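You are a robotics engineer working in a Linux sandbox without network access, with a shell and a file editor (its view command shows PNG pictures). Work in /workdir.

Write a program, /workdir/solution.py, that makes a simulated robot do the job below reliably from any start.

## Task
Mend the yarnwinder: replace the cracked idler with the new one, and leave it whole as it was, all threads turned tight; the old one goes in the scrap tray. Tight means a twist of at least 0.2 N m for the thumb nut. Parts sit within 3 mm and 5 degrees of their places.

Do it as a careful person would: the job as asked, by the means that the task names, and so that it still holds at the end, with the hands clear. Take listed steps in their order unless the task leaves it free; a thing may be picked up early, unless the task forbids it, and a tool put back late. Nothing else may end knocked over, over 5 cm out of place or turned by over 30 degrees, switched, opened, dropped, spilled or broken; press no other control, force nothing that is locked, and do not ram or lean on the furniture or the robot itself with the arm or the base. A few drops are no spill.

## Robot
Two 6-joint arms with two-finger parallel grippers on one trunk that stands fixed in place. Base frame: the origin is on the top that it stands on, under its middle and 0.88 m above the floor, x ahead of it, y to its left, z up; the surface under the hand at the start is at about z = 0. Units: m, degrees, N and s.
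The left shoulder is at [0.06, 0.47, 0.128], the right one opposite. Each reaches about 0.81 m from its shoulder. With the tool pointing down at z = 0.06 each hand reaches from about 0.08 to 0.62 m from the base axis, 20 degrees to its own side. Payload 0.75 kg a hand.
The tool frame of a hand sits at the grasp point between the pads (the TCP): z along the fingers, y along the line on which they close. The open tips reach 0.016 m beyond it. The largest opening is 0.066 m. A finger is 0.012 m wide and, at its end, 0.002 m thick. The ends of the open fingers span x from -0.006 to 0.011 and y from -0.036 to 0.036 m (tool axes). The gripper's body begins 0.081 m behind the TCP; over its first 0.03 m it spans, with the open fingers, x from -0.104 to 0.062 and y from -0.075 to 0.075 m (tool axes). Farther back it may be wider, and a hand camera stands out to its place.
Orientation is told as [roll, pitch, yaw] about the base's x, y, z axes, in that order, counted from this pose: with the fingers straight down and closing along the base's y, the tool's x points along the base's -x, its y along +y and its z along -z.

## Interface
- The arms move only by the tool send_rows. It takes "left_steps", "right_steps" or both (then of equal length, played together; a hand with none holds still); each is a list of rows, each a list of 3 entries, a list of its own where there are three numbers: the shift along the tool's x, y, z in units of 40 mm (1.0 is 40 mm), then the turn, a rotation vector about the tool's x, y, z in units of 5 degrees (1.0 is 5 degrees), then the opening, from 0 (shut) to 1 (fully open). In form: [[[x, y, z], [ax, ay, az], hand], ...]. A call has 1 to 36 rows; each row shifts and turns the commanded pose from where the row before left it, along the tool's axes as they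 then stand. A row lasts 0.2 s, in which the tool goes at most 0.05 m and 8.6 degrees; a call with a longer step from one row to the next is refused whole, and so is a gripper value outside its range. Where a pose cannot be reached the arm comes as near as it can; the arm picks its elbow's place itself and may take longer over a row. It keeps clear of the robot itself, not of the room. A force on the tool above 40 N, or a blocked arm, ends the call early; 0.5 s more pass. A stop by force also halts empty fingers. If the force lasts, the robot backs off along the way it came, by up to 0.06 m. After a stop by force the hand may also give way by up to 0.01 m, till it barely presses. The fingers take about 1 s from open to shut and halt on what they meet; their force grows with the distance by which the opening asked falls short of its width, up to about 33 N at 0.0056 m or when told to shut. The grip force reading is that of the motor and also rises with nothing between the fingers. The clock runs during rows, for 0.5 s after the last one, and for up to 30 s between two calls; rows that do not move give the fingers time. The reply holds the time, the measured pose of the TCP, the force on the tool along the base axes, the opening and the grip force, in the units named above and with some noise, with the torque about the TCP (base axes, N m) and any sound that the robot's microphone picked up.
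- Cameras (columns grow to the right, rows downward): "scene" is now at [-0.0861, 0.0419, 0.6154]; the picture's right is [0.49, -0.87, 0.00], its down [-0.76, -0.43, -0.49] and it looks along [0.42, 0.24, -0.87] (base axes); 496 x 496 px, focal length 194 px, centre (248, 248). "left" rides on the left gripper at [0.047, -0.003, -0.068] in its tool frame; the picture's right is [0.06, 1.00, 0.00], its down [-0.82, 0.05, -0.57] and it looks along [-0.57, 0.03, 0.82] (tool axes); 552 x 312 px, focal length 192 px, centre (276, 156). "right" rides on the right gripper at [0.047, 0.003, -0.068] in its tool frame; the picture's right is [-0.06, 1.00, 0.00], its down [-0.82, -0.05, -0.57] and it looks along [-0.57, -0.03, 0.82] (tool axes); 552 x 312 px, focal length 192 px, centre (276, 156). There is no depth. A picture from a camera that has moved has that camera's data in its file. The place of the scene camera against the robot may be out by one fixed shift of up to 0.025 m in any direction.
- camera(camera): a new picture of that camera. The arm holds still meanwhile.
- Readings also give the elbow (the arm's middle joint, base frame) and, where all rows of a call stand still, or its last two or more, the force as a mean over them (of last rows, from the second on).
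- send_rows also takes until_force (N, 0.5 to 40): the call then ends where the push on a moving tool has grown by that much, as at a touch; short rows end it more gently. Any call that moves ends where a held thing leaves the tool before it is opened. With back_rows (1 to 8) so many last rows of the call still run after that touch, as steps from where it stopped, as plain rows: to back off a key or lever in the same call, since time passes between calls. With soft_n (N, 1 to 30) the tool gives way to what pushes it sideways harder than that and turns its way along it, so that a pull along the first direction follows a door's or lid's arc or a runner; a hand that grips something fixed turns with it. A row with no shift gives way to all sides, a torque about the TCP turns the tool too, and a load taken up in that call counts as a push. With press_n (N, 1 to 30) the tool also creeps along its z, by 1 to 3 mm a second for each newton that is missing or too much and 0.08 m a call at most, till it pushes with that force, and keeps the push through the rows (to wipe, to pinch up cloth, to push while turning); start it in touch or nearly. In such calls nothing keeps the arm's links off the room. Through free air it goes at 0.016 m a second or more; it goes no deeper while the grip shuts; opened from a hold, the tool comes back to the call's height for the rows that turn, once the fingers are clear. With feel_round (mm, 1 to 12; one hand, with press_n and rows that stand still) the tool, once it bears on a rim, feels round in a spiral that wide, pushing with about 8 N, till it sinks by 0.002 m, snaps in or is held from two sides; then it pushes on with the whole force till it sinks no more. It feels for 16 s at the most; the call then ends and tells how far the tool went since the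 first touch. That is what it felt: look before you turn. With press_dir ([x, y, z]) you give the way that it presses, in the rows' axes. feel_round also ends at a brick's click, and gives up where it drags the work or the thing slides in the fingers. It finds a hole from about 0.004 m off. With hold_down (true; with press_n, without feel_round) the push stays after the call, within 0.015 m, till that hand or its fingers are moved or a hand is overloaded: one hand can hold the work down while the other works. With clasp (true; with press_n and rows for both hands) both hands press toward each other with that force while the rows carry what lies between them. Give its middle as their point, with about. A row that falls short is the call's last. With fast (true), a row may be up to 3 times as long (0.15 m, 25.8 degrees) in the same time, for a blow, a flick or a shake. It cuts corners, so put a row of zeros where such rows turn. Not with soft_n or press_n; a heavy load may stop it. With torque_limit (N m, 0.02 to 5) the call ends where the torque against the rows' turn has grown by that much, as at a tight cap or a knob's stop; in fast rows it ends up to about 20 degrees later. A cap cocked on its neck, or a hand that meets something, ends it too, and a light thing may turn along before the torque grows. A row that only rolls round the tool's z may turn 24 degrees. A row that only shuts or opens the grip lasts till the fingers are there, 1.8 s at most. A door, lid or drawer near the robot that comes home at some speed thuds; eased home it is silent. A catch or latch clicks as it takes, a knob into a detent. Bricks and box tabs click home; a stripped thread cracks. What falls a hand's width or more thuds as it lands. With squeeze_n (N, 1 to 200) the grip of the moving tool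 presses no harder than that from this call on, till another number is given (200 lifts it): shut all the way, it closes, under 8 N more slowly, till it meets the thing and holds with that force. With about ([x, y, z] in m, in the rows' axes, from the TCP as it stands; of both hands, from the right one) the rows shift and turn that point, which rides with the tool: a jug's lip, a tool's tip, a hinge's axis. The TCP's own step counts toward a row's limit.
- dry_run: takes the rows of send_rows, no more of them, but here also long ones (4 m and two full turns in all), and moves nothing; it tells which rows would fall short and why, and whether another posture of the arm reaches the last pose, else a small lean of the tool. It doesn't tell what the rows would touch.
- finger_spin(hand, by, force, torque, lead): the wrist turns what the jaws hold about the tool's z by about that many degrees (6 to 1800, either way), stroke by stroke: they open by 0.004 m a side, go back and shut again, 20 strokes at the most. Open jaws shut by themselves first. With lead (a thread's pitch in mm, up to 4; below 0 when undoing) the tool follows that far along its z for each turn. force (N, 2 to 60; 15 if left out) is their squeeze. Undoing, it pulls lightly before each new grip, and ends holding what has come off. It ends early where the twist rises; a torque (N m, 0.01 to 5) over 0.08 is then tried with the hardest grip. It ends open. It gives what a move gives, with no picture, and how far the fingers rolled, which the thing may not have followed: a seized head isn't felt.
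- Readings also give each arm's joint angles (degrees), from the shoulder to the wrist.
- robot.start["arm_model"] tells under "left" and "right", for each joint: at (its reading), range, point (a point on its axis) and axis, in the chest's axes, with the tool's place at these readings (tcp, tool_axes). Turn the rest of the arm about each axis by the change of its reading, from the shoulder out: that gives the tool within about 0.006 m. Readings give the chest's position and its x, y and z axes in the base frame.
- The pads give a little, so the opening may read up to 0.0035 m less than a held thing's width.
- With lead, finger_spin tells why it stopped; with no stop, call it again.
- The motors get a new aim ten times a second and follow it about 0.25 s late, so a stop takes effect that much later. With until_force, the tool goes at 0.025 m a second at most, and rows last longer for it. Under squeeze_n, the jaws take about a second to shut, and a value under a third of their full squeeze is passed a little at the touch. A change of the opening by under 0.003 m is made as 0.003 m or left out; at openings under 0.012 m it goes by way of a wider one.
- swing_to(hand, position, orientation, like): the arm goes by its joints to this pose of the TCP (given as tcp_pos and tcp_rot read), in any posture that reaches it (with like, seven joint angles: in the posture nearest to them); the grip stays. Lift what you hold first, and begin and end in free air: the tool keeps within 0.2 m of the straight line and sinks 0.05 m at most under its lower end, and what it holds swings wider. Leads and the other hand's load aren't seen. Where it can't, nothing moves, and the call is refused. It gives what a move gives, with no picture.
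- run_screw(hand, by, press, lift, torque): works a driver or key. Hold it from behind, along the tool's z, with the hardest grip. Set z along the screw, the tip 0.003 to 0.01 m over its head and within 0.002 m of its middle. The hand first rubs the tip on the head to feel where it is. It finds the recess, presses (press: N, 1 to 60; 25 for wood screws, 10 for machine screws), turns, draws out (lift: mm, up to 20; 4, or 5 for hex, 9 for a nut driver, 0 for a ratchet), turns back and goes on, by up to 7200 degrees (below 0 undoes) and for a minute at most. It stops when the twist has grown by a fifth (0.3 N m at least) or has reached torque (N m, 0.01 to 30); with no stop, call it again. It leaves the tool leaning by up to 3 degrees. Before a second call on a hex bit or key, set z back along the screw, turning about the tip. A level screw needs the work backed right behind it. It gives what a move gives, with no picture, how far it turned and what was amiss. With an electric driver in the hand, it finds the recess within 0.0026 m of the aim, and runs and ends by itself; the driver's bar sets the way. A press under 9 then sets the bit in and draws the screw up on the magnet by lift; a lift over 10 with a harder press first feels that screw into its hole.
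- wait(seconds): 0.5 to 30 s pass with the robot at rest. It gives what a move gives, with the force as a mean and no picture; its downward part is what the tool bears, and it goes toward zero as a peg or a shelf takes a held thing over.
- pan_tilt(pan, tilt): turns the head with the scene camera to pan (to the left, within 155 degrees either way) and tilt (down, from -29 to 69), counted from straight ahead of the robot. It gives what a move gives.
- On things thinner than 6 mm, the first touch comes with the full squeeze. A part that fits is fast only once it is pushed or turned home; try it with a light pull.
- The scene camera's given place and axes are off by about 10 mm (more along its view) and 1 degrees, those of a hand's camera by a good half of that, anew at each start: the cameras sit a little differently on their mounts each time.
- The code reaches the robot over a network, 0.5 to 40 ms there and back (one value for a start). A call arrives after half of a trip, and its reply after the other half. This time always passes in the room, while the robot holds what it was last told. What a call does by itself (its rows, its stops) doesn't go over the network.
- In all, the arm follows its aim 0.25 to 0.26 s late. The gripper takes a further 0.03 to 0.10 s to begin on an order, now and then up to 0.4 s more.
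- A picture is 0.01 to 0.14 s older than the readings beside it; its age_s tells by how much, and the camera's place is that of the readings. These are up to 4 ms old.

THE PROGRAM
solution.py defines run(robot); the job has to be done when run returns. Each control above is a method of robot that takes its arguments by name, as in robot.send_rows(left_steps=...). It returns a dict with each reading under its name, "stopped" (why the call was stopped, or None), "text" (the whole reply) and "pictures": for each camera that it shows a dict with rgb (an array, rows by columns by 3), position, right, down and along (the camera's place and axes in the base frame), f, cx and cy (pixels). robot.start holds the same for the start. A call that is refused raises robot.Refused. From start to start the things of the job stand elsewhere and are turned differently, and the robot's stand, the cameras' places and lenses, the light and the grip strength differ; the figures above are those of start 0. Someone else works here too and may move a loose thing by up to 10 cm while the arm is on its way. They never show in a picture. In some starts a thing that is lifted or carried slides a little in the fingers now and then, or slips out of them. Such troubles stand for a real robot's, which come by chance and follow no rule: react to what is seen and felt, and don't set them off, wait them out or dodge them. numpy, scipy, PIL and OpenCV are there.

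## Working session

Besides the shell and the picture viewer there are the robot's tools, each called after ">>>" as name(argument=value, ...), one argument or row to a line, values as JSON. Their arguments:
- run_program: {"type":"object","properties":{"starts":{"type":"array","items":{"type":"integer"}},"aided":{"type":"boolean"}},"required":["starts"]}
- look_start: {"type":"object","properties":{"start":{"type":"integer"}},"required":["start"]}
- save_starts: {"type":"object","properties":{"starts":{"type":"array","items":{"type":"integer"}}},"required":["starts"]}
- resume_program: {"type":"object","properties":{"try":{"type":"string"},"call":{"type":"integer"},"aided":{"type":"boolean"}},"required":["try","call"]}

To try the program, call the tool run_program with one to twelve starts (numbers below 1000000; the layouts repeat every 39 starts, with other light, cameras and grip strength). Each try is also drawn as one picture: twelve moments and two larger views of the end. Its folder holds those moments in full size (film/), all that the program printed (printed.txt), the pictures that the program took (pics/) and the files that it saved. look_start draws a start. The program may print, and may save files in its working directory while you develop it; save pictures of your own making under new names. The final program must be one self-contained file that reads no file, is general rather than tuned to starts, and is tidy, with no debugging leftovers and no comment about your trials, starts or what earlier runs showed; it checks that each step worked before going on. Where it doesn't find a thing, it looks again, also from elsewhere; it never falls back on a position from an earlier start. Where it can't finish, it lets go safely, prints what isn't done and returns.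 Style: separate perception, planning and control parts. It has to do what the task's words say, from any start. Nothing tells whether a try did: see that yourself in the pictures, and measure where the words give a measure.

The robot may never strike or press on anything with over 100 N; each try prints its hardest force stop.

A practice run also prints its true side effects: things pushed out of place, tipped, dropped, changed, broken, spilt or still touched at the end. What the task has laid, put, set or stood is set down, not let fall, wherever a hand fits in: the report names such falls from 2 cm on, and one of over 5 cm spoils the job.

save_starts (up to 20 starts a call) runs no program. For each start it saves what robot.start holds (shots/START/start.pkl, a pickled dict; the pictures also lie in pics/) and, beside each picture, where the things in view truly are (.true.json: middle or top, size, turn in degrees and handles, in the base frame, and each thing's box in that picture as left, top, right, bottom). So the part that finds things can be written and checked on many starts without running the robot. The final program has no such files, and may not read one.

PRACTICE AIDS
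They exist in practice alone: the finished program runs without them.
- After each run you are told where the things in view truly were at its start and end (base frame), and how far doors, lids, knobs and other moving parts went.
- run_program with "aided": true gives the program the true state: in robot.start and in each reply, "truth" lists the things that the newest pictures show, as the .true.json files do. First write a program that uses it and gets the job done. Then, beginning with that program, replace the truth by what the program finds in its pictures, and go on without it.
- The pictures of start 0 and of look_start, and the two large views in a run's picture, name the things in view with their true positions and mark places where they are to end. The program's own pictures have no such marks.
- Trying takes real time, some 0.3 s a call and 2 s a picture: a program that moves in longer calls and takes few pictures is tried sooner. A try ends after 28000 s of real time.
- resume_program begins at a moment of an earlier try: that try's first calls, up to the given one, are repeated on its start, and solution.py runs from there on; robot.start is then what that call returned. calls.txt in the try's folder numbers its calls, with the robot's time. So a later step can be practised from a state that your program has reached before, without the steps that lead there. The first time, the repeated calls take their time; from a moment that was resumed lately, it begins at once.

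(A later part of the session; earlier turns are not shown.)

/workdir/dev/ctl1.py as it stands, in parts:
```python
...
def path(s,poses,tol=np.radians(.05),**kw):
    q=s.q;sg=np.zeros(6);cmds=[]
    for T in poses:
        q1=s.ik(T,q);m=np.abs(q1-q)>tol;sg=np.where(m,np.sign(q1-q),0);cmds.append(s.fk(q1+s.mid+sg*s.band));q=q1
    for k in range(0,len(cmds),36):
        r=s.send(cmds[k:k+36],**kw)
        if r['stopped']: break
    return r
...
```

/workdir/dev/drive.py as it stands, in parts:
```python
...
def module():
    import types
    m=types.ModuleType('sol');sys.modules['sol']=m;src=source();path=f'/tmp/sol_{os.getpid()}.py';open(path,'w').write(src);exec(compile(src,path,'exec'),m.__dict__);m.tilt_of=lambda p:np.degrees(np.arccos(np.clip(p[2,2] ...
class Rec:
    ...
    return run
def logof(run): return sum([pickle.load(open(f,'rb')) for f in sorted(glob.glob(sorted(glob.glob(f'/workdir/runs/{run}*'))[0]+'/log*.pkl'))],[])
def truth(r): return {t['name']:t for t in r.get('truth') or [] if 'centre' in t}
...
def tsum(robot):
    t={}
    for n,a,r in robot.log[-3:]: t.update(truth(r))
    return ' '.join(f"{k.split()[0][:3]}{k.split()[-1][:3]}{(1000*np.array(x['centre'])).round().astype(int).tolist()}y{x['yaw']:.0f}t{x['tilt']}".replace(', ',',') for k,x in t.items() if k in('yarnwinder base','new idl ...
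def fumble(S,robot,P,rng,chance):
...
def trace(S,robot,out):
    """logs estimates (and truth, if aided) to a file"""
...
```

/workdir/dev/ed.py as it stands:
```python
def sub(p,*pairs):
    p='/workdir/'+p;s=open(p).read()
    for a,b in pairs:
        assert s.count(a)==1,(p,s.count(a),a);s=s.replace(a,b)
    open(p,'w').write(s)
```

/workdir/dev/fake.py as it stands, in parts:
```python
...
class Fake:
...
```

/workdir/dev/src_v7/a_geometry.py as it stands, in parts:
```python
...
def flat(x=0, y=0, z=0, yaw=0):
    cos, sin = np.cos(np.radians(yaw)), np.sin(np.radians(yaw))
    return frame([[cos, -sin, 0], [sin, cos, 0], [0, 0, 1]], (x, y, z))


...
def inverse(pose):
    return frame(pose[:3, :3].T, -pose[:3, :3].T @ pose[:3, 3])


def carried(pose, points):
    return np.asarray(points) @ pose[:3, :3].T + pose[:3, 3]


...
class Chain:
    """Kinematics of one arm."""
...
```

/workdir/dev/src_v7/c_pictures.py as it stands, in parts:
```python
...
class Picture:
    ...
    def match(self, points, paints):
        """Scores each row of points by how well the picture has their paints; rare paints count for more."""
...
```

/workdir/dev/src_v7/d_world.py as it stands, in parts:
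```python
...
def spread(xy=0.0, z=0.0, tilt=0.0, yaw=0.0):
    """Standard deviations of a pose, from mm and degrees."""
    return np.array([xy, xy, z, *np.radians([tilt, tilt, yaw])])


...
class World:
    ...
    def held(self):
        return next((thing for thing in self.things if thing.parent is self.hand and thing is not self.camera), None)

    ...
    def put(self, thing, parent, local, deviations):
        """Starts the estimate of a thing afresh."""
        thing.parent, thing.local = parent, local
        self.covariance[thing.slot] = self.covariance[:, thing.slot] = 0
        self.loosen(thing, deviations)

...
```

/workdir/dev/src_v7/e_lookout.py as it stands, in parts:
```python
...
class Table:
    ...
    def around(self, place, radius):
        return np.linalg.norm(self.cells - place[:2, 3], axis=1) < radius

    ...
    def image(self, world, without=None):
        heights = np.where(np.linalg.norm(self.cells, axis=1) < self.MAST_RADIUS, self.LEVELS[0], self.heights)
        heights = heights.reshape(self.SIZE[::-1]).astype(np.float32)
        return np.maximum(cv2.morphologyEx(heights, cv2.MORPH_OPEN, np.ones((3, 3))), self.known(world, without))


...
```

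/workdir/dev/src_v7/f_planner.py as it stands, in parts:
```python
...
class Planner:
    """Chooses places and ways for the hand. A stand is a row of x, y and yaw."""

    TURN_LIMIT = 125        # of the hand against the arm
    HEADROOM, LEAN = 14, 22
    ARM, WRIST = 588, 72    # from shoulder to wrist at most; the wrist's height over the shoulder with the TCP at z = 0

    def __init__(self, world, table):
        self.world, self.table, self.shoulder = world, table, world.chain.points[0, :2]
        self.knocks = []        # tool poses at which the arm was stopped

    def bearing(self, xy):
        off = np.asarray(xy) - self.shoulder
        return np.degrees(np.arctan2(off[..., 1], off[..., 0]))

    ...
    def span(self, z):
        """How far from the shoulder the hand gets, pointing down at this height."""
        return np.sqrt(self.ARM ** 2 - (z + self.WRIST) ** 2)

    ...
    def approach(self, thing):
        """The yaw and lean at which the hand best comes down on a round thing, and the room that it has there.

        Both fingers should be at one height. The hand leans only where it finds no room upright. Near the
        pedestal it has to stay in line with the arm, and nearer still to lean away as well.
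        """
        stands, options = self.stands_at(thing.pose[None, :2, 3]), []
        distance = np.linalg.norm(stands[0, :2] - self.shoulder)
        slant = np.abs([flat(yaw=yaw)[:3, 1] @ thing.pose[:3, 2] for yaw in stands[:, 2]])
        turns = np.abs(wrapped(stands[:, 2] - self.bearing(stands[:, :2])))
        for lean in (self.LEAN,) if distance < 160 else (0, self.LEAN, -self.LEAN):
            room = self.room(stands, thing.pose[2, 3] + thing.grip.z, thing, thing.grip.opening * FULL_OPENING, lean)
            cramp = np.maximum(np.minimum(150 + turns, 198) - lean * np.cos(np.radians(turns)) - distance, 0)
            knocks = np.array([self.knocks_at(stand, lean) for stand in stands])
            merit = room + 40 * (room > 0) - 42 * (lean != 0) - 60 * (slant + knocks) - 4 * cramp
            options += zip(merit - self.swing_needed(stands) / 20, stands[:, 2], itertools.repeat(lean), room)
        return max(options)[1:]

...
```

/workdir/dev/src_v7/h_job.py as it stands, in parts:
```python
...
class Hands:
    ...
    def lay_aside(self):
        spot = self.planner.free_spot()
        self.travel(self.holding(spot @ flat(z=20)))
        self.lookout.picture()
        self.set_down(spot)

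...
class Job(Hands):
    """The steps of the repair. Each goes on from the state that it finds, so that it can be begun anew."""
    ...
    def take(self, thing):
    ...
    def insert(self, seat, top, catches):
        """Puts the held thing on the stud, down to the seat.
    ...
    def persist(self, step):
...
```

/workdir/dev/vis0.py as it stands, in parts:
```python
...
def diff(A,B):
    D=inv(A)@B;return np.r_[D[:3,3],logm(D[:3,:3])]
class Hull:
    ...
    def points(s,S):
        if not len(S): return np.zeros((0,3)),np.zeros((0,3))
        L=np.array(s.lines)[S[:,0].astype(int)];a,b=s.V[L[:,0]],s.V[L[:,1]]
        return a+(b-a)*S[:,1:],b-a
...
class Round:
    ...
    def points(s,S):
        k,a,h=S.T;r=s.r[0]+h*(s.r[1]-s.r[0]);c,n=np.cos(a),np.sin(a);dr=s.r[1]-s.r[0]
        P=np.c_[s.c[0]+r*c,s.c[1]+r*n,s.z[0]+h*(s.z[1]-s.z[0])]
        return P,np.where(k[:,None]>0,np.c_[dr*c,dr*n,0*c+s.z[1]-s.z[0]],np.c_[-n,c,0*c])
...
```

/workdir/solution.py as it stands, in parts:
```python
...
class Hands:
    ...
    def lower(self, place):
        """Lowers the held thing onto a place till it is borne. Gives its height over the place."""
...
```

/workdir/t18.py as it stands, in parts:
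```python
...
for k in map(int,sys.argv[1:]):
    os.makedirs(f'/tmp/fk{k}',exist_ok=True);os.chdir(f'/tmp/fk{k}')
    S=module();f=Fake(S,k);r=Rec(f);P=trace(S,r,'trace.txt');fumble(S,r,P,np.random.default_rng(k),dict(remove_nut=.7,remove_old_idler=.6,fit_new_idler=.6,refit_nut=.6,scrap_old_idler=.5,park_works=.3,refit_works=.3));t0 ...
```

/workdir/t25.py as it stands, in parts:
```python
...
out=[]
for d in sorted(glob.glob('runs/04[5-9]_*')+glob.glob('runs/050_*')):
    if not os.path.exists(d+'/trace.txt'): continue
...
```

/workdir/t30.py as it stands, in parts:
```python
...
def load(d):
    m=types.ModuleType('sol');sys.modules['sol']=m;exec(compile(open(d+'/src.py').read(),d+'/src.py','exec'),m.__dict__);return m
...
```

View /workdir/v/b.png

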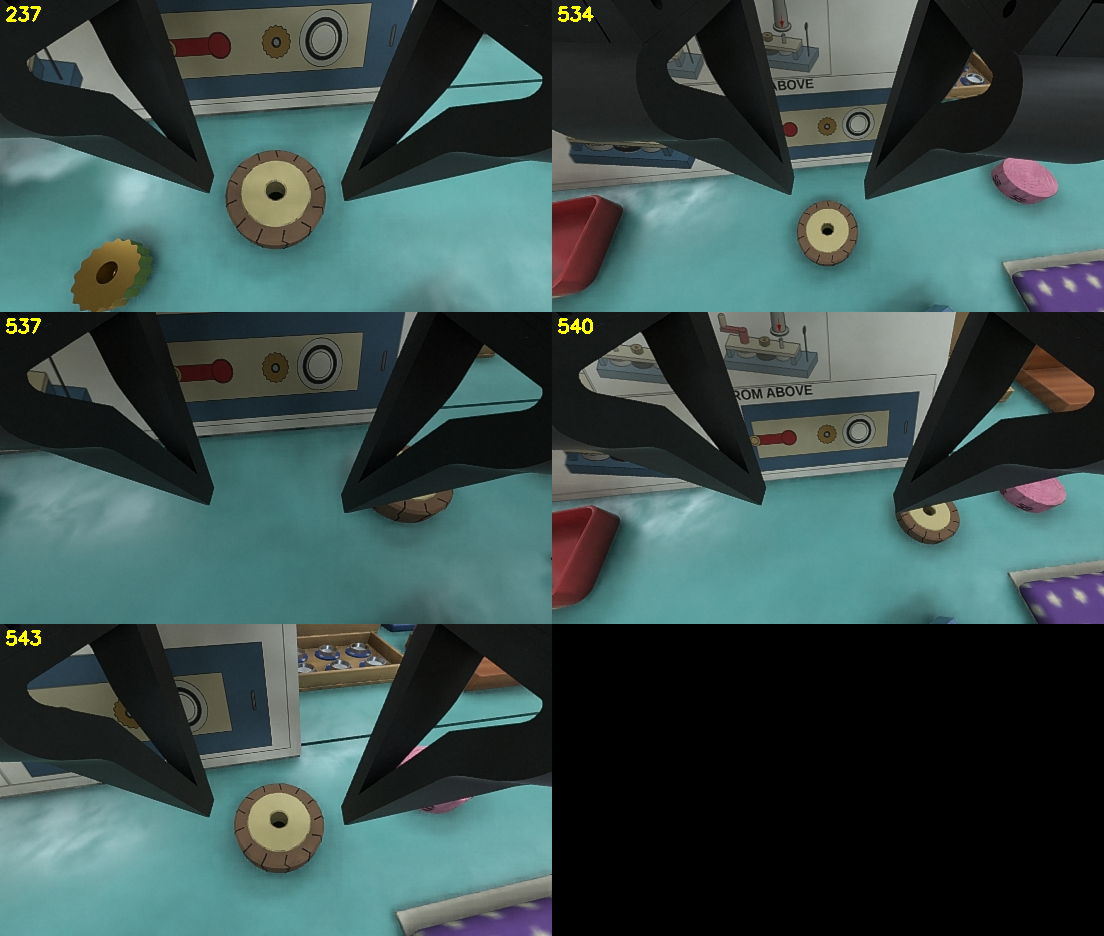

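View /workdir/v/a.png

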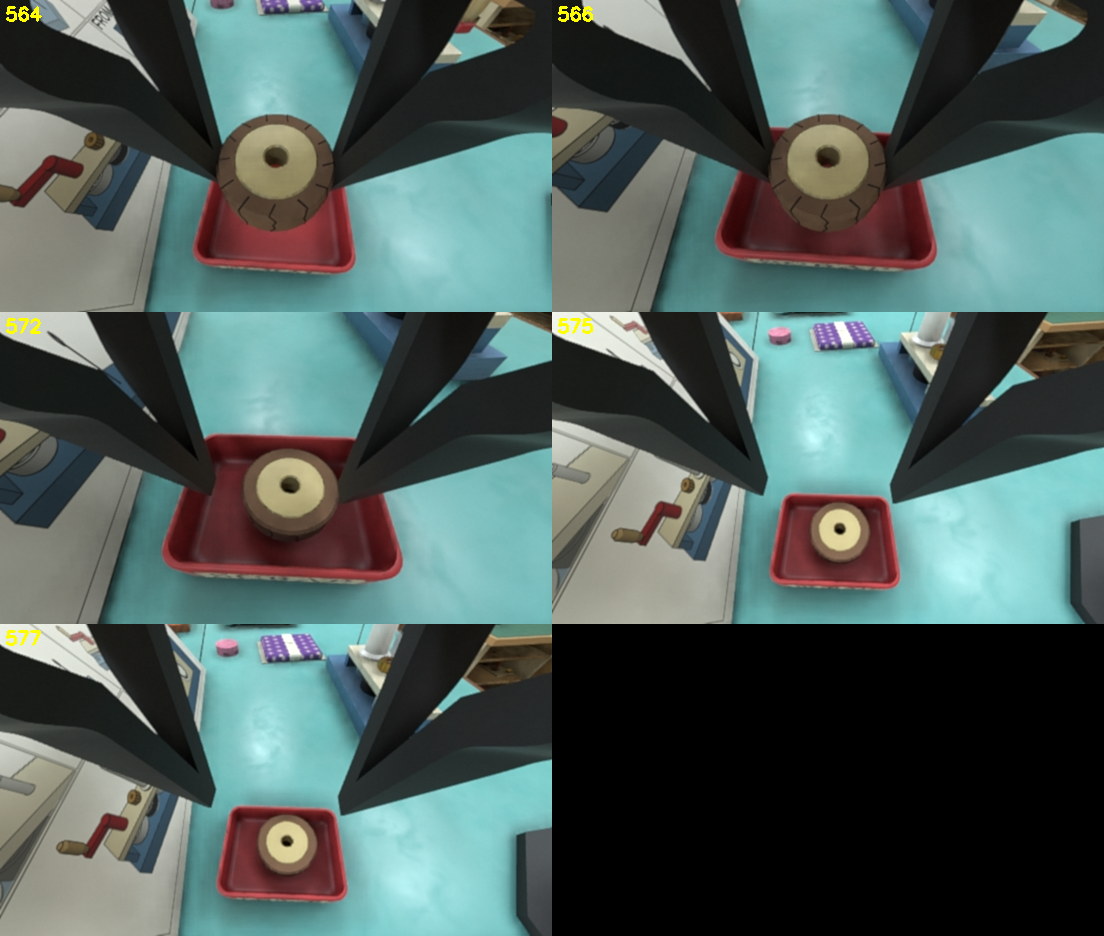

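```bash
cd /workdir && python3 - <<'EOF'
import pickle,numpy as np
out=pickle.load(open('/tmp/lower.pkl','rb'))
for st in ('scrap_old_id','remove_old_i','make_new_idl','remove_nut'):
    z=[o[3][-1] for o in out if o[2]==st];f=[o[4][-1] for o in out if o[2]==st]
    print(st,len(z),'z',np.percentile(z,[0,10,50,90,100]).round(1),'F',np.percentile(f,[0,10,50,90,100]).round(1))
EOF
awk '/STEP scrap_old/,/STEP set_crank/' runs/050_start70/trace.txt | cut -c1-250 | tail -22; for k in 051 052 053 054; do echo == $k; cat runs/${k}_start70/printed.txt | cut -c1-220 | head -30; done; cat runs/054_start70/solution.py | head -40
```

```text
scrap_old_id 44 z [-0.1  4.2  5.   6.   6.3] F [10.3 13.6 18.1 22.2 34.6]
remove_old_i 41 z [-1.5 -0.5  0.1  1.4  1.5] F [ 2.8 11.3 13.7 20.5 25.9]
make_new_idl 9 z [-0.5 -0.3  0.6  1.1  1.2] F [16.2 17.2 24.2 26.3 28.2]
remove_nut 45 z [-1.7 -0.8  0.   1.1  7.4] F [ 2.9  9.  14.1 19.  30.8]
[498] STEP scrap_old_idler clock 861.8 real 3993 yarbas[181,104,59]y-47t0 newidl[174,112,35]y-144t0 whecov[170,116,50]y-47t0 thunut[174,112,62]y-177t0 wincra[121,170,87]y-47t2 wincon[206,77,99]y-48t0 scrtra[359,303,14]y-99t0
[498]   face old idler 20.0 0.0 40.0 at [173. 307.   0.]
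[498]   route to [174.2 307.5 119.5  19.7   0. ] z 87 154 154 154 154 rows 7 18 3
[502]   look old idler OK old115/115 han148/156 ag [0.73] d [-0.1  0.  -0.2 -0. ] tcp [  0.6  -0.  121.    0.3   0.1]
[502]   face old idler 20.0 0.0 40.0 at [173. 307.   0.]
[503]   route to [174.3 307.3  44.5  19.7   0. ] z 110 45 rows 7
[505]   look old idler OK old177/178 han141/160 ag [0.76] d [ 0.1 -0.1 -0.2 -0. ] tcp [ 1.6  1.1 46.6  0.1  0.1]
[508]   settle [-0.1  0.9 -0.1 -0.2  0.2 -0.1] droop [ 0.1 -0.6  0.1 -0.1 -0.6  0.4]
[510]   look old idler OK old204/220 han144/154 ag [0.76] d [ 0.2 -0.  -0.3 -0. ] tcp [ 1.4  1.6 19.6  0.   0.3]
[511]   settle [-0.3 -0.1 -0.2 -0.2  0.1 -0. ] droop [ 0.1 -0.6  0.1 -0.1 -0.6  0.4]
[514]   push miss [-0.8 -2.3 -2.4] held z 13.3
[515]   load old idler old198/224 [ -2.8   0.  -19.   -0.2   0.9] w 46.9
[515]   route to [362.7 300.1  92.9  -9.5   0.9] z 33 33 61 93 rows 16 3
[518]   load old idler old193/224 [ -2.8  -0.  -19.   -0.2   0.8] w 46.9
[518]   look tray OK tra53/53 han144/154 ag [0.6] d [-1.3 -2.2 -1.1  0.3] tcp [  0.8  -1.2  91.7 -89.6   0.8]
[518]   route to [364.8 298.6  58.9  -9.2   0.8] z 81 rows 3
[520]   load old idler old192/224 [ -2.8  -0.  -19.   -0.2   0.8] w 46.9
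[520]   look tray OK tra73/73 han144/154 ag [0.49] d [ 0.3  0.2 -0.4  0. ] tcp [  0.3  -2.3  57.8 -89.8   0.9]
[522]   push miss [-1.8 -0.9 -5.1] held z 6.0
[524] PRINT Beginning anew, because the arm was stopped: stopped in row 4 (left hand): the force on the tool passed its limit at 205 N (the readings are from after the stop); the commanded pose is now the measured one. yarbas[181,104,59]y-47t0 newidl
[525]   push miss [ -3.1  -1.6 -10.3] held z 
[525] STEP set_crank clock 897.1 real 4119 yarbas[181,104,59]y-47t0 newidl[174,112,35]y-144t0 whecov[170,116,50]y-47t0 thunut[174,112,62]y-177t0 wincra[121,170,87]y-47t2 wincon[206,77,99]y-48t0 craidl[359,296,8]y-73t0 scrtra[328,331,24]y44t17
== 051
start [0.3646, 0.3019, 0.024] 0.0469 31.4 [0.6, 0.5, 0.7] None ([0.362, 0.302, 0.014], -99.0, 0)
0.68 [0.3647, 0.3019, 0.0241] 0.0483 17.6 [-0.8, 0.7, -0.6] None ([0.362, 0.302, 0.012], -23.0, 1) ([0.362, 0.302, 0.014], -99.0, 0)
0.74 [0.3648, 0.3021, 0.0241] 0.0499 7.9 [-0.3, 0.6, -0.1] None ([0.362, 0.302, 0.012], -23.0, 0) ([0.362, 0.302, 0.014], -99.0, 0)
0.79 [0.3649, 0.3021, 0.0241] 0.0527 0.0 [-0.3, 0.8, 0.5] None ([0.362, 0.302, 0.012], -23.0, 0) ([0.362, 0.302, 0.014], -99.0, 0)
0.84 [0.365, 0.3021, 0.0241] 0.0557 0.1 [0.6, 0.1, 0.0] None ([0.362, 0.302, 0.012], -23.0, 0) ([0.362, 0.302, 0.014], -99.0, 0)
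0.9 [0.365, 0.3021, 0.0241] 0.0598 0.1 [1.5, 1.0, 0.0] None ([0.362, 0.302, 0.012], -23.0, 0) ([0.362, 0.302, 0.014], -99.0, 0)
== 052
0.9 [0.3582, 0.3049, 0.1071] 0.0591 0.0 [3.6, -2.4, -6.1] stopped in row 4 (left hand): the force on the tool passed its limit at 205 N (the readings are from after the stop); the commanded pose is now the measured one (
pic None None None None None ([0.359, 0.296, 0.008], -73.0, 0) ([0.328, 0.331, 0.024], 43.0, 16)
== 053
([0.84, 0.84, 0.84, 0.84], 0) [0.3648, 0.302, 0.024] 0.055 0.1 [0.0, 0.6, 0.6] None ([0.356, 0.302, 0.012], -41.0, 0) ([0.357, 0.299, 0.014], -100.0, 0)
([0.9, 0.9, 0.9, 0.9], 0) [0.3648, 0.302, 0.0241] 0.0591 0.0 [0.3, 1.2, 0.1] None ([0.356, 0.302, 0.012], -41.0, 0) ([0.357, 0.299, 0.014], -100.0, 0)
([0.95, 0.95, 0.95, 0.95], 0) [0.3649, 0.302, 0.0241] 0.063 0.0 [0.4, 0.0, 0.5] None ([0.356, 0.302, 0.012], -41.0, 0) ([0.357, 0.299, 0.014], -100.0, 0)
([1.0, 1.0, 1.0, 1.0], 0) [0.365, 0.302, 0.0241] 0.066 0.1 [0.7, 1.1, 0.8] None ([0.356, 0.302, 0.012], -41.0, 0) ([0.357, 0.299, 0.014], -100.0, 0)
([0, 0, 0, 0, 0, 0], 0) [0.3651, 0.3021, 0.024] 0.0483 31.2 [1.6, 1.0, 0.1] None ([0.356, 0.302, 0.012], -40.0, 0) ([0.357, 0.3, 0.014], -100.0, 0)
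([0.68, 0.68, 0.74, 0.74, 0.8, 0.8, 0.86, 0.86, 0.86], 0) [0.3651, 0.3023, 0.024] 0.0566 0.1 [3.5, -1.2, 1.0] None ([0.356, 0.302, 0.012], -40.0, 0) ([0.357, 0.3, 0.014], -100.0, 0)
([0, 0, 0, 0, 0, 0], 0) [0.3651, 0.3023, 0.024] 0.0485 31.1 [0.5, -0.6, 0.4] None ([0.357, 0.302, 0.012], -40.0, 0) ([0.357, 0.3, 0.014], -100.0, 0)
([0.9, 0.9, 0.9, 0.9], 0) [0.365, 0.3023, 0.024] 0.0596 0.1 [3.8, -1.1, -0.1] None ([0.357, 0.302, 0.012], -40.0, 0) ([0.357, 0.3, 0.014], -100.0, 0)
([0, 0, 0, 0, 0, 0], 0) [0.3651, 0.302, 0.024] 0.0488 32.0 [-0.4, -0.1, 0.2] None ([0.357, 0.302, 0.012], -40.0, 0) ([0.357, 0.3, 0.014], -100.0, 0)
([0.9, 0.9, 0.9, 0.9], 0) [0.3651, 0.302, 0.024] 0.0598 0.1 [1.2, -0.6, -0.3] None ([0.357, 0.302, 0.012], -40.0, 0) ([0.357, 0.3, 0.014], -100.0, 0)
== 054
([0.673, 0.673, 0.673, 0.673, 0.73, 0.73, 0.73, 0.73, 0.786, 0.786, 0.786, 0.786, 0.843, 0.843, 0.843, 0.843, 0.9, 0.9, 0.9, 0.9], 0) [0.3649, 0.3021, 0.0241] 0.0598 0.1 [0.0, 0.7, 0.6] None ([0.362, 0.302, 0.012], -23.0
def show(tag, r):
    t={x['name']:x for x in r.get('truth') or [] if 'centre' in x}
    print(tag, r.get('left_tcp_pos'), r.get('left_width'), r.get('left_grasp_force'), r.get('left_ft_force'), r.get('stopped'),
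          *[(t[n]['centre'], t[n]['yaw'], t[n]['tilt']) for n in ('cracked idler','scrap tray') if n in t])
def rows(robot, os, dz=0):
    r=robot.send_rows(left_steps=[[[0,0,-dz/40/len(os)],[0,0,0],o] for o in os]); show((os,dz), r); return r
import numpy as np
def run(robot):
    robot.camera(camera='left')
    first=(46.9-2.5)/66;steps=np.linspace(first,.9,max(int((.9-first)/.05),1),endpoint=False)
    rows(robot,[*np.repeat(steps[:4],4).round(3).tolist(),*[.9]*4])
```

```bash
cd /workdir && python3 - <<'EOF'
import cv2,numpy as np
ims=[]
for run,n in (('056_start532','566'),('056_start532','572'),('055_start520','565')):
    im=cv2.imread(f'runs/{run}/pics/{n}_left.png')[::-1,::-1][90:290,150:410]
    ims.append(cv2.resize(im,None,fx=2,fy=2,interpolation=cv2.INTER_CUBIC))
cv2.imwrite('v/a.png',np.hstack(ims))
EOF
```

```text
(no output)
```

View /workdir/v/a.png

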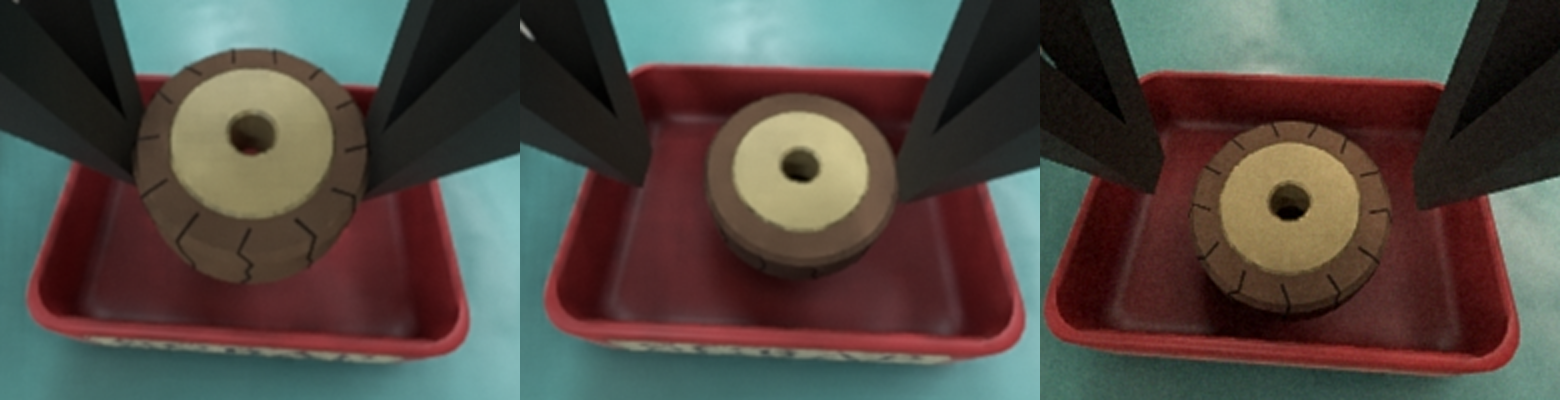

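```bash
cd /workdir && cat > t26.py <<'EOF'
import sys; sys.path.insert(0,'dev')
from drive import *
# true motion of an idler (and the tray) in the call that lets it go
rows=[]
for d in sorted(glob.glob('runs/03[1-9]_*')+glob.glob('runs/04[0-9]_*')+glob.glob('runs/050_*')):
    fs=sorted(glob.glob(d+'/log*.pkl'))
    if not fs: continue
    try: L=sum([pickle.load(open(f,'rb')) for f in fs],[])
    except Exception: continue
    w=None;last=None
    for k,(n,a,r) in enumerate(L):
        if n!='send_rows' or 'left_steps' not in a: continue
        if last is not None and 0.044<last['left_width']<0.0525 and last['left_grasp_force']>20 and r['left_width']>0.056 and last['left_tcp_pos'][2]<0.04:
            t0,t1=truth(last),truth(r)
            for nm in ('cracked idler','new idler'):
                if nm in t0 and nm in t1 and np.linalg.norm(np.subtract(t0[nm]['centre'][:2],last['left_tcp_pos'][:2]))<.03:
                    dd=lambda x:(1000*np.subtract(t1[x]['centre'],t0[x]['centre'])).round().astype(int).tolist()+[int((t1[x]['yaw']-t0[x]['yaw']+180)%360-180),t0[x]['tilt'],t1[x]['tilt']]
                    tray='scrap tray' in t0 and 'scrap tray' in t1 and np.linalg.norm(np.subtract(t0[nm]['centre'][:2],t0['scrap tray']['centre'][:2]))<.03
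                    rows.append((bool(tray),d[5:],k,nm[:3],round(1000*last['left_width'],1),round(1000*t0[nm]['centre'][2]),dd(nm),dd('scrap tray') if tray else '',(1000*np.subtract(t0[nm]['centre'][:2],t0['scrap tray']['centre'][:2])).round().tolist() if tray else '',last['left_ft_force'][2]))
        last=r
pickle.dump(rows,open('/tmp/rel.pkl','wb'))
for tray in (False,True):
    R=[r for r in rows if r[0]==tray];big=[r for r in R if max(map(abs,r[6][:3]))>1 or abs(r[6][3])>4 or r[6][5]>3 or tray and max(map(abs,r[7][:3]))>1]
    print('tray' if tray else 'table',len(R),'moved',len(big))
    for r in big: print('  ',*r[1:])
EOF
OMP_NUM_THREADS=1 python3 t26.py
```

```text
table 66 moved 8
   034_start1 166 new 48.7 21 [0, 0, -13, 0, 0, 0]   -13.1
   034_start17 409 cra 48.6 21 [45, 33, -13, 17, 0, 0]   -10.9
   034_start18 186 new 48.0 21 [7, -42, -13, -12, 0, 0]   -11.1
   034_start20 145 cra 48.6 14 [0, 0, -6, 0, 2, 0]   6.1
   034_start20 170 new 48.6 22 [24, -48, -14, 7, 1, 0]   -12.1
   034_start22 494 cra 48.7 22 [16, 3, -14, 7, 1, 0]   -11.9
   034_start23 221 new 48.8 22 [0, -1, -14, 1, 1, 0]   -10.4
   034_start9 216 new 46.9 20 [1, 0, -12, 2, 1, 0]   -11.9
tray 57 moved 3
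   034_start22 522 cra 47.3 12 [0, -3, 0, -1, 1, 0] [1, -4, 0, 1, 0, 0] [-1.0, 0.0] 2.3
   050_start64 556 cra 47.3 12 [-4, 0, 0, 0, 0, 0] [-6, 0, 0, 0, 0, 0] [-2.0, -1.0] 1.1
   050_start70 524 cra 46.9 12 [-3, -6, -4, -50, 1, 0] [-34, 28, 11, 143, 0, 16] [0.0, 0.0] 1.3
```

```bash
cd /workdir && python3 - <<'EOF'
import pickle,numpy as np
R=pickle.load(open('/tmp/rel.pkl','rb'))
for tray in (True,False):
    print('tray' if tray else 'table',sorted(r[4] for r in R if r[0]==tray))
print([ (r[4],r[6][:4],r[7][:4]) for r in R if r[0] and (any(r[6][:2]) or any(r[7][:2]) or abs(r[6][3])>1)])
EOF
cat > t27.py <<'EOF'
import sys; sys.path.insert(0,'dev')
from drive import *
for run,a,b in (('050_start70',511,526),('050_start64',544,558),('034_start22',510,524)):
    L=logof(run);print(run)
    for k in range(a,min(b,len(L))):
        n,ar,r=L[k]
        if n!='send_rows': continue
        t=truth(r);f=lambda x:(1000*np.array(t[x]['centre'])).round().astype(int).tolist()+[t[x]['yaw'],t[x]['tilt']] if x in t else ''
        print(' ',k,len(ar['left_steps']),ar['left_steps'][-1][2],r['left_tcp_pos'],r['left_width'],r['left_grasp_force'],r['left_ft_force'],f('cracked idler'),f('scrap tray'),[s for s in r['text'].split('\n') if 'sound' in s.lower() or 'heard' in s.lower()])
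EOF
python3 t27.py; cat dev/wrapper_lean.py; python3 - <<'EOF'
import sys; sys.path.insert(0,'/workdir/dev')
from drive import *
S=module();st=pickle.load(open('/workdir/shots/100/start.pkl','rb'));m=st['arm_model']['left'];print(m['range'],m['at'])
c=S.Chain(m,st['chest position']);print(c.points.round(1),c.tool[:3,3],np.linalg.norm(np.diff(np.vstack([c.points,c.tool[:3,3]]),axis=0),axis=1))
EOF
```

```text
tray [46.9, 47.0, 47.0, 47.0, 47.0, 47.1, 47.1, 47.1, 47.1, 47.2, 47.2, 47.2, 47.3, 47.3, 47.4, 47.4, 47.7, 47.9, 48.0, 48.2, 48.4, 48.4, 48.4, 48.5, 48.5, 48.5, 48.5, 48.5, 48.5, 48.6, 48.6, 48.6, 48.6, 48.6, 48.6, 48.6, 48.6, 48.6, 48.6, 48.6, 48.6, 48.6, 48.6, 48.6, 48.6, 48.6, 48.6, 48.6, 48.6, 48.6, 48.6, 48.6, 48.6, 48.7, 48.7, 48.8, 48.8]
table [46.9, 47.0, 47.6, 47.7, 47.8, 48.0, 48.0, 48.0, 48.0, 48.1, 48.1, 48.1, 48.2, 48.4, 48.4, 48.5, 48.5, 48.5, 48.5, 48.5, 48.5, 48.6, 48.6, 48.6, 48.6, 48.6, 48.6, 48.6, 48.6, 48.6, 48.6, 48.6, 48.6, 48.6, 48.6, 48.6, 48.6, 48.6, 48.6, 48.6, 48.6, 48.6, 48.6, 48.6, 48.6, 48.6, 48.6, 48.6, 48.6, 48.6, 48.6, 48.6, 48.6, 48.6, 48.6, 48.6, 48.7, 48.7, 48.7, 48.8, 48.8, 48.8, 48.8, 49.0, 49.0, 49.0]
[(48.5, [0, -1, 0, 0], [-1, -1, 0, 0]), (47.9, [-1, 0, -1, -1], [0, 0, 0, 0]), (48.6, [-1, 0, 0, 0], [-1, 1, 0, 0]), (48.5, [-1, 1, 0, 0], [0, 0, 0, 0]), (47.3, [0, -3, 0, -1], [1, -4, 0, 1]), (48.6, [0, -1, -1, 0], [0, 0, 0, 1]), (48.6, [0, 0, 0, 0], [0, -1, 0, 0]), (48.6, [0, 0, 0, 0], [0, -1, 0, 0]), (48.2, [0, -1, 0, 1], [-1, 0, 0, 0]), (47.2, [0, -1, -1, 0], [0, 0, 0, 0]), (48.6, [0, -1, 0, 0], [0, 0, 0, 0]), (47.2, [-1, 0, -1, 0], [1, 0, 0, 0]), (48.4, [0, 0, 0, 0], [-1, 0, 0, 0]), (47.4, [0, 0, 0, -1], [1, 0, 0, 0]), (47.1, [1, 0, 0, 0], [0, 0, 0, 0]), (48.6, [1, 0, 0, 0], [0, 0, 0, 0]), (48.6, [-1, 0, 0, -1], [0, 0, 0, 0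]), (48.7, [0, 0, -1, 0], [0, -1, 0, 0]), (47.3, [-4, 0, 0, 0], [-6, 0, 0, 0]), (46.9, [-3, -6, -4, -50], [-34, 28, 11, 143])]
050_start70
  511 1 1.0 [0.1729, 0.3099, 0.0204] 0.066 0.1 [-7.8, 5.7, 1.0] [171, 308, 8, 6.0, 0] [359, 303, 14, -99.0, 0] []
  512 1 1.0 [0.1733, 0.3101, 0.0204] 0.066 0.1 [4.9, -6.5, -2.6] [171, 308, 8, 6.0, 0] [359, 303, 14, -99.0, 0] []
  513 4 0.0 [0.1732, 0.3101, 0.0205] 0.0469 31.1 [3.1, -2.5, 0.0] [171, 308, 8, 6.0, 0] [359, 303, 14, -99.0, 0] []
  514 4 0.0 [0.1746, 0.3081, 0.0339] 0.0469 31.1 [-1.3, 0.3, -12.0] [173, 306, 21, 6.0, 1] [359, 303, 14, -99.0, 0] []
  516 16 0.0 [0.3594, 0.3038, 0.0589] 0.0469 31.5 [-12.9, 5.2, -2.3] [357, 304, 47, -23.0, 1] [359, 303, 14, -99.0, 0] []
  517 3 0.0 [0.3608, 0.3032, 0.0912] 0.0469 30.9 [-0.3, 1.8, -10.0] [358, 303, 79, -23.0, 1] [359, 303, 14, -99.0, 0] []
  519 3 0.0 [0.3619, 0.3031, 0.0568] 0.0469 31.2 [4.3, -1.5, 7.0] [359, 303, 45, -23.0, 1] [359, 303, 14, -99.0, 0] []
  521 6 0.0 [0.3625, 0.3029, 0.0265] 0.0469 31.2 [3.0, -1.6, 5.5] [360, 303, 15, -23.0, 2] [359, 303, 14, -99.0, 0] []
  522 4 0.0 [0.3644, 0.3019, 0.0238] 0.0469 31.3 [4.2, -3.9, 21.8] [362, 302, 12, -23.0, 1] [362, 302, 14, -99.0, 0] []
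  523 1 0.0 [0.3646, 0.3018, 0.0239] 0.0469 31.6 [-0.6, 0.6, 1.3] [362, 302, 12, -23.0, 1] [362, 302, 14, -99.0, 0] []
  524 4 0.9 [0.358, 0.3047, 0.1074] 0.0591 0.2 [5.0, -3.3, -5.0] [359, 296, 8, -73.0, 0] [328, 330, 25, 44.0, 16] ['heard: thud']
  525 4 0.9 [0.3599, 0.303, 0.1479] 0.0591 0.1 [-0.3, -0.2, -10.6] [359, 296, 8, -73.0, 0] [328, 331, 24, 44.0, 17] []
050_start64
  544 1 1.0 [0.3759, 0.0709, 0.0146] 0.066 0.1 [10.2, -10.0, 2.9] [372, 65, 8, -51.0, 0]  []
  545 4 0.0 [0.3758, 0.0702, 0.0149] 0.0471 31.1 [8.6, -10.9, 1.9] [371, 64, 8, -51.0, 0]  []
  546 4 0.0 [0.3757, 0.0694, 0.0238] 0.0471 31.1 [-1.3, 1.5, -9.3] [371, 64, 17, -51.0, 0]  []
  548 22 0.0 [0.343, 0.3543, 0.0619] 0.0471 31.1 [12.8, -5.9, 0.2] [342, 352, 54, -86.0, 1] [343, 354, 14, 169.0, 0] []
  549 3 0.0 [0.3439, 0.3552, 0.0925] 0.0471 31.4 [-0.7, -0.3, -10.2] [343, 352, 84, -87.0, 1] [343, 354, 14, 169.0, 0] []
  551 4 0.0 [0.343, 0.3558, 0.0554] 0.0471 31.3 [2.4, -0.8, 6.1] [342, 353, 47, -86.0, 1] [343, 354, 14, 169.0, 0] []
  553 7 0.0 [0.3429, 0.355, 0.024] 0.0471 31.4 [2.7, -0.7, 6.5] [342, 352, 16, -86.0, 1] [343, 354, 14, 169.0, 0] []
  554 5 0.0 [0.3438, 0.3547, 0.0203] 0.0473 31.3 [-0.6, 0.8, 19.8] [343, 352, 12, -86.0, 0] [345, 353, 14, 169.0, 0] []
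  555 1 0.0 [0.3439, 0.3546, 0.0202] 0.0473 31.6 [3.1, -1.4, 1.1] [343, 352, 12, -86.0, 0] [345, 353, 14, 169.0, 0] []
  556 4 0.9 [0.3435, 0.3542, 0.0206] 0.0593 0.2 [-2.3, 0.7, -5.1] [339, 352, 12, -86.0, 0] [339, 353, 14, 169.0, 0] []
  557 4 0.9 [0.3447, 0.3533, 0.0474] 0.0593 0.0 [-1.7, 0.6, -9.7] [340, 352, 12, -86.0, 0] [340, 353, 14, 169.0, 0] []
034_start22
  510 1 1.0 [0.1173, 0.2246, 0.02] 0.0661 0.1 [-0.8, 1.1, -4.7] [121, 228, 8, -58.0, 0] [333, 278, 14, -79.0, 0] []
  511 4 0.0 [0.1168, 0.2242, 0.0202] 0.0476 31.9 [2.1, -3.0, 0.2] [120, 228, 8, -59.0, 0] [333, 278, 14, -79.0, 0] []
  512 4 0.0 [0.117, 0.2201, 0.0338] 0.0476 32.2 [0.9, -0.4, -11.4] [121, 224, 22, -59.0, 1] [333, 278, 14, -79.0, 0] []
  514 17 0.0 [0.3307, 0.2753, 0.0613] 0.0476 31.5 [-11.0, 6.9, -1.7] [330, 277, 50, -2.0, 1] [333, 278, 14, -79.0, 0] []
  515 3 0.0 [0.3298, 0.2758, 0.094] 0.0476 31.3 [0.1, -1.0, -9.5] [330, 278, 82, -1.0, 0] [333, 278, 14, -79.0, 0] []
  517 3 0.0 [0.332, 0.277, 0.0562] 0.0476 31.7 [1.0, -1.4, 6.8] [331, 279, 44, -2.0, 1] [333, 278, 14, -79.0, 0] []
  519 6 0.0 [0.3343, 0.2768, 0.0266] 0.0476 31.6 [1.1, -1.9, 6.4] [332, 278, 15, -2.0, 1] [333, 278, 14, -79.0, 0] []
  520 4 0.0 [0.3349, 0.2768, 0.0235] 0.0473 32.2 [3.1, -1.4, 21.7] [333, 278, 12, -1.0, 1] [334, 278, 14, -79.0, 0] []
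  521 1 0.0 [0.335, 0.2768, 0.0238] 0.0473 31.3 [11.8, -6.6, 2.3] [333, 278, 12, -1.0, 1] [334, 278, 14, -79.0, 0] []
  522 4 0.9 [0.3342, 0.2773, 0.0232] 0.0594 0.2 [9.1, -5.0, -0.6] [333, 275, 12, -2.0, 0] [335, 274, 14, -78.0, 0] []
  523 4 0.9 [0.3343, 0.2761, 0.0494] 0.0594 0.0 [-0.6, -0.2, -10.1] [333, 275, 12, -3.0, 0] [335, 274, 14, -78.0, 0] []
import sys; sys.path.insert(0,'/workdir/dev')
from drive import *
S=module()
def patch(S):
    # practice only: never move the new idler beforehand, and take nut and old idler leaning back once
    def make_new_idler_handy(self): pass
    S.Job.make_new_idler_handy=make_new_idler_handy
    done=set();room=S.Planner.room;lift=S.Hands.lift
    def r(self,stands,z,without=None,width=66,lean=0):
        x=room(self,stands,z,without,width,lean)
        return x*0-10 if without is not None and without.name in('nut','old idler') and without.name not in done and lean>=0 else x
    def l(self,t):
        loose=t.parent is None;lift(self,t)
        if loose: done.add(t.name)
    S.Planner.room=r;S.Hands.lift=l
@wrap
def run(robot):
    open('src.py','w').write(source());patch(S);trace(S,robot,'trace.txt');S.run(robot)
[[-175.0, 175.0], [-104.0, 70.0], [0.0, 0.0], [2.0, 178.0], [-175.0, 175.0], [-105.0, 126.0], [-175.0, 175.0]] [38.21, -2.06, 0.01, 84.65, -0.02, 98.03, 38.09]
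[[ 60.1 470.   80. ]
 [ 60.1 470.  128. ]
 [ 98.4 439.9 430. ]
 [254.2 317.2 455.8]
 [332.1 255.9 468.7]
 [331.3 256.6 363.9]] [330.6 257.3 268.9] [ 48.   305.9  199.99  99.96 104.81  95.01]
```

```bash
cd /workdir && cat > t28.py <<'EOF'
import sys; sys.path.insert(0,'dev')
from drive import *
import re
rows=[]
for d in sorted(glob.glob('runs/03[1-9]_*')+glob.glob('runs/04[0-9]_*')+glob.glob('runs/050_*')):
    fs=sorted(glob.glob(d+'/log*.pkl'))
    if not fs or not os.path.exists(d+'/trace.txt'): continue
    try: L=sum([pickle.load(open(f,'rb')) for f in fs],[])
    except Exception: continue
    prev=None
    for l in open(d+'/trace.txt'):
        m=re.match(r'\[(\d+)\]\s+load (\w+) idler \S+ \[(.*)\] w ([\d.]+)',l)
        if m and prev!=m[2] and int(m[1])<len(L):
            r=L[int(m[1])-1][2];t=truth(r).get('cracked idler' if m[2]=='old' else 'new idler')
            if t: rows.append((m[2],float(m[4]),*map(float,m[3].split()),(t['yaw']-r['left_tcp_rot'][2])%360,r['left_grasp_force']))
        if 'STEP' in l: prev=None
        if m: prev=m[2]
pickle.dump(rows,open('/tmp/w.pkl','wb'))
A=np.array([r[1:] for r in rows]);print(len(A))
for name,c in (('x',1),('z',3),('force',7)):
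    o=np.argsort(A[:,c]);print(name,[(round(A[p,c].mean(),1),round((A[p,0]<47.6).mean(),2)) for p in np.array_split(o,6)])
for n in range(4,37):
    z=np.exp(1j*np.radians(A[:,6])*n);print(n,round(abs((z*(A[:,0]-A[:,0].mean())).mean())/A[:,0].std(),2),end='; ')
print();print('old',np.mean([r[1]<47.6 for r in rows if r[0]=='old']),'new',np.mean([r[1]<47.6 for r in rows if r[0]=='new']))
EOF
OMP_NUM_THREADS=1 python3 t28.py | sed 's/np.float64//g'
```

```text
197
x [((-3.3), (0.3)), ((-2.3), (0.18)), ((-1.9), (0.12)), ((-1.5), (0.06)), ((-1.2), (0.09)), ((0.8), (0.06))]
z [((-21.7), (0.0)), ((-20.0), (0.03)), ((-19.5), (0.06)), ((-19.0), (0.15)), ((-18.6), (0.15)), ((-17.8), (0.44))]
force [((31.0), (0.33)), ((31.6), (0.18)), ((31.9), (0.18)), ((32.1), (0.06)), ((32.4), (0.03)), ((33.0), (0.03))]
4 0.21; 5 0.24; 6 0.26; 7 0.26; 8 0.29; 9 0.28; 10 0.27; 11 0.32; 12 0.41; 13 0.32; 14 0.23; 15 0.21; 16 0.19; 17 0.16; 18 0.14; 19 0.11; 20 0.08; 21 0.08; 22 0.09; 23 0.08; 24 0.01; 25 0.05; 26 0.08; 27 0.08; 28 0.08; 29 0.07; 30 0.1; 31 0.1; 32 0.11; 33 0.13; 34 0.11; 35 0.09; 36 0.09; 
old 0.11811023622047244 new 0.17142857142857143
```

```bash
cd /workdir && python3 - <<'EOF'
import sys; sys.path.insert(0,'dev')
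from ed import sub
sub('src/f_planner.py',
('''    ARM, WRIST = 588, 72    # from shoulder to wrist at most; the wrist's height over the shoulder with the TCP at z = 0
''','''    ARM, HAND = 588, 200    # from shoulder to wrist at most, and from wrist to TCP
    WRIST = 72              # its height over the shoulder with the TCP at z = 0
'''),
('''        pedestal it has to stay in line with the arm, and nearer still to lean away as well.
''','''        pedestal it has to stay in line with the arm, and nearer still to lean away as well. Far off it has
        to lean toward the shoulder.
'''),
('''            cramp = np.maximum(np.minimum(150 + turns, 198) - lean * np.cos(np.radians(turns)) - distance, 0)
''','''            outward = lean * np.cos(np.radians(turns))
            cramp = np.maximum(np.minimum(150 + turns, 198) - outward - distance, 0)
            stretch = np.maximum(distance + self.HAND * np.radians(outward) - self.span(120), 0)
'''),
('''- 60 * (slant + knocks) - 4 * cramp
''','''- 60 * (slant + knocks) - 4 * (cramp + stretch)
'''))
EOF
cat > t29.py <<'EOF'
import sys; sys.path.insert(0,'dev')
from fake import *
# offline: the new idler is put far away after the survey, and has to be fetched
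for k in map(int,sys.argv[1:]):
    os.makedirs(f'/tmp/fk{k}',exist_ok=True);os.chdir(f'/tmp/fk{k}')
    S=module();f=Fake(S,k);r=Rec(f);P=trace(S,r,'trace.txt');j=S.Job(r);j.persist(j.survey);rng=np.random.default_rng(k)
    for d in (570,600,625,645):
        for _ in range(500):
            a=np.radians(rng.uniform(-80,-45));xy=np.array([60,470])+d*np.array([np.cos(a),np.sin(a)])
            b=S.carried(S.inverse(f.w.base.pose),[*xy,0]);near=xy-80*np.array([np.cos(a),np.sin(a)])
            if np.hypot(max(abs(b[0]-10)-120,0),b[1])>100 and j.lookout.table.image(j.world).ravel()[j.lookout.table.around(S.flat(*xy),40)].max()<20: break
        else: print(k,d,'no place');continue
        f.w.put(f.w.new,None,S.flat(*xy),S.spread());j.world.put(j.world.new,None,S.flat(*near),S.spread(5))
        try:
            j.persist(lambda:j.take(j.world.new));print(k,d,xy.round(),'held',f.w.held and f.w.held.name,flush=True);j.lay_aside()
        except S.Failed as e: print(k,d,xy.round(),'FAILED',e);break
EOF
(OMP_NUM_THREADS=1 timeout 540 python3 t29.py 130 131 132 > /tmp/f130.txt 2>&1 &) ; OMP_NUM_THREADS=1 timeout 540 python3 t29.py 111 112 136; sleep 15; cat /tmp/f130.txt; grep -h "face\|route" /tmp/fk136/trace.txt | tail -32
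```

```text
111 570 [211. -80.] held new idler
111 600 [ 225. -107.] held new idler
111 625 [351. -83.] held new idler
111 645 [412. -71.] held new idler
112 570 [423.  30.] held new idler
112 600 [429.  -3.] held new idler
112 625 [347. -85.] held new idler
112 645 [465. -32.] held new idler
136 570 [421.  29.] held new idler
136 600 [470.  32.] held new idler
136 625 [448. -20.] held new idler
136 645 [365. -98.] held new idler
130 570 [309. -43.] held new idler
130 600 [272. -91.] held new idler
130 625 [ 317. -100.] held new idler
130 645 [442. -49.] held new idler
131 570 [367. -10.] held new idler
131 600 [369. -44.] held new idler
131 625 [359. -79.] held new idler
131 645 [ 229. -152.] held new idler
132 570 [412.  22.] held new idler
132 600 [413. -15.] held new idler
132 625 [469.  -3.] held new idler
132 645 [468. -29.] held new idler
[44]   route to [386.4  64.3  44.5 -21.3   0. ] z 108 45 rows 7
[53]   route to [386.4  64.5  39.3 -21.2   0. ] z 39 rows 1
[61]   face new idler -17.0 0.0 40.0 at [415.  90.   0.]
[61]   route to [416.8  89.8 119.5 -16.9   0. ] z 54 119 rows 7 4
[64]   face new idler -17.0 -22.0 40.0 at [472.  33.  -0.]
[65]   route to [468.1  34.4  44.5 -16.7  22. ] z 119 65 rows 10
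[74]   route to [411.1  96.2  39.3 -16.6  21.9] z 34 34 rows 8
[82]   face new idler -17.0 0.0 40.0 at [415.  95.  -0.]
[82]   route to [416.5  94.4 119.5 -16.6   0. ] z 54 119 rows 7
[84]   face new idler -17.0 0.0 40.0 at [415.  95.  -0.]
[85]   route to [416.3  94.5  44.5 -16.6   0. ] z 108 44 rows 7
[94]   route to [416.5  94.7  39.3 -16.6   0.1] z 39 rows 1
[102]   face new idler -22.0 0.0 40.0 at [398.  42.   0.]
[102]   route to [399.4  41.8 119.5 -21.7   0. ] z 54 119 rows 7 5
[105]   face new idler -36.0 -22.0 40.0 at [450. -19.  -0.]
[106]   route to [446.4 -16.6  44.5 -36.5  22. ] z 119 49 rows 10
[115]   route to [381.7  67.3  39.3 -36.3  22. ] z 34 34 rows 10
[123]   face new idler -36.0 0.0 40.0 at [385.  65.  -0.]
[123]   route to [386.4  63.9 119.5 -36.3   0. ] z 54 119 rows 7
[125]   face new idler -36.0 0.0 40.0 at [385.  65.  -0.]
[126]   route to [386.1  64.   44.5 -36.3   0. ] z 108 44 rows 7
[135]   route to [386.3  64.2  39.3 -36.2   0.1] z 39 rows 1
[143]   face new idler -47.0 0.0 15.0 at [328. -28.   0.]
[143]   route to [323.5 -19.4 119.5 -46.7   0. ] z 54 120 120 rows 7 8
[146]   face new idler -62.0 -22.0 40.0 at [368. -97.  -0.]
[147]   route to [365.8 -93.4  44.5 -61.5  22. ] z 121 49 rows 11
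[156]   route to [382.4  68.1  39.3 -51.3  22. ] z 34 34 39 rows 13
[164]   face new idler -51.0 0.0 40.0 at [385.  65.  -0.]
[164]   route to [386.   63.6 119.5 -51.3   0. ] z 54 119 rows 7
[166]   face new idler -51.0 0.0 40.0 at [385.  65.  -0.]
[167]   route to [385.8  63.8  44.5 -51.3   0. ] z 108 44 rows 7
[176]   route to [385.6  63.7  39.3 -51.3   0. ] z 39 rows 1
```

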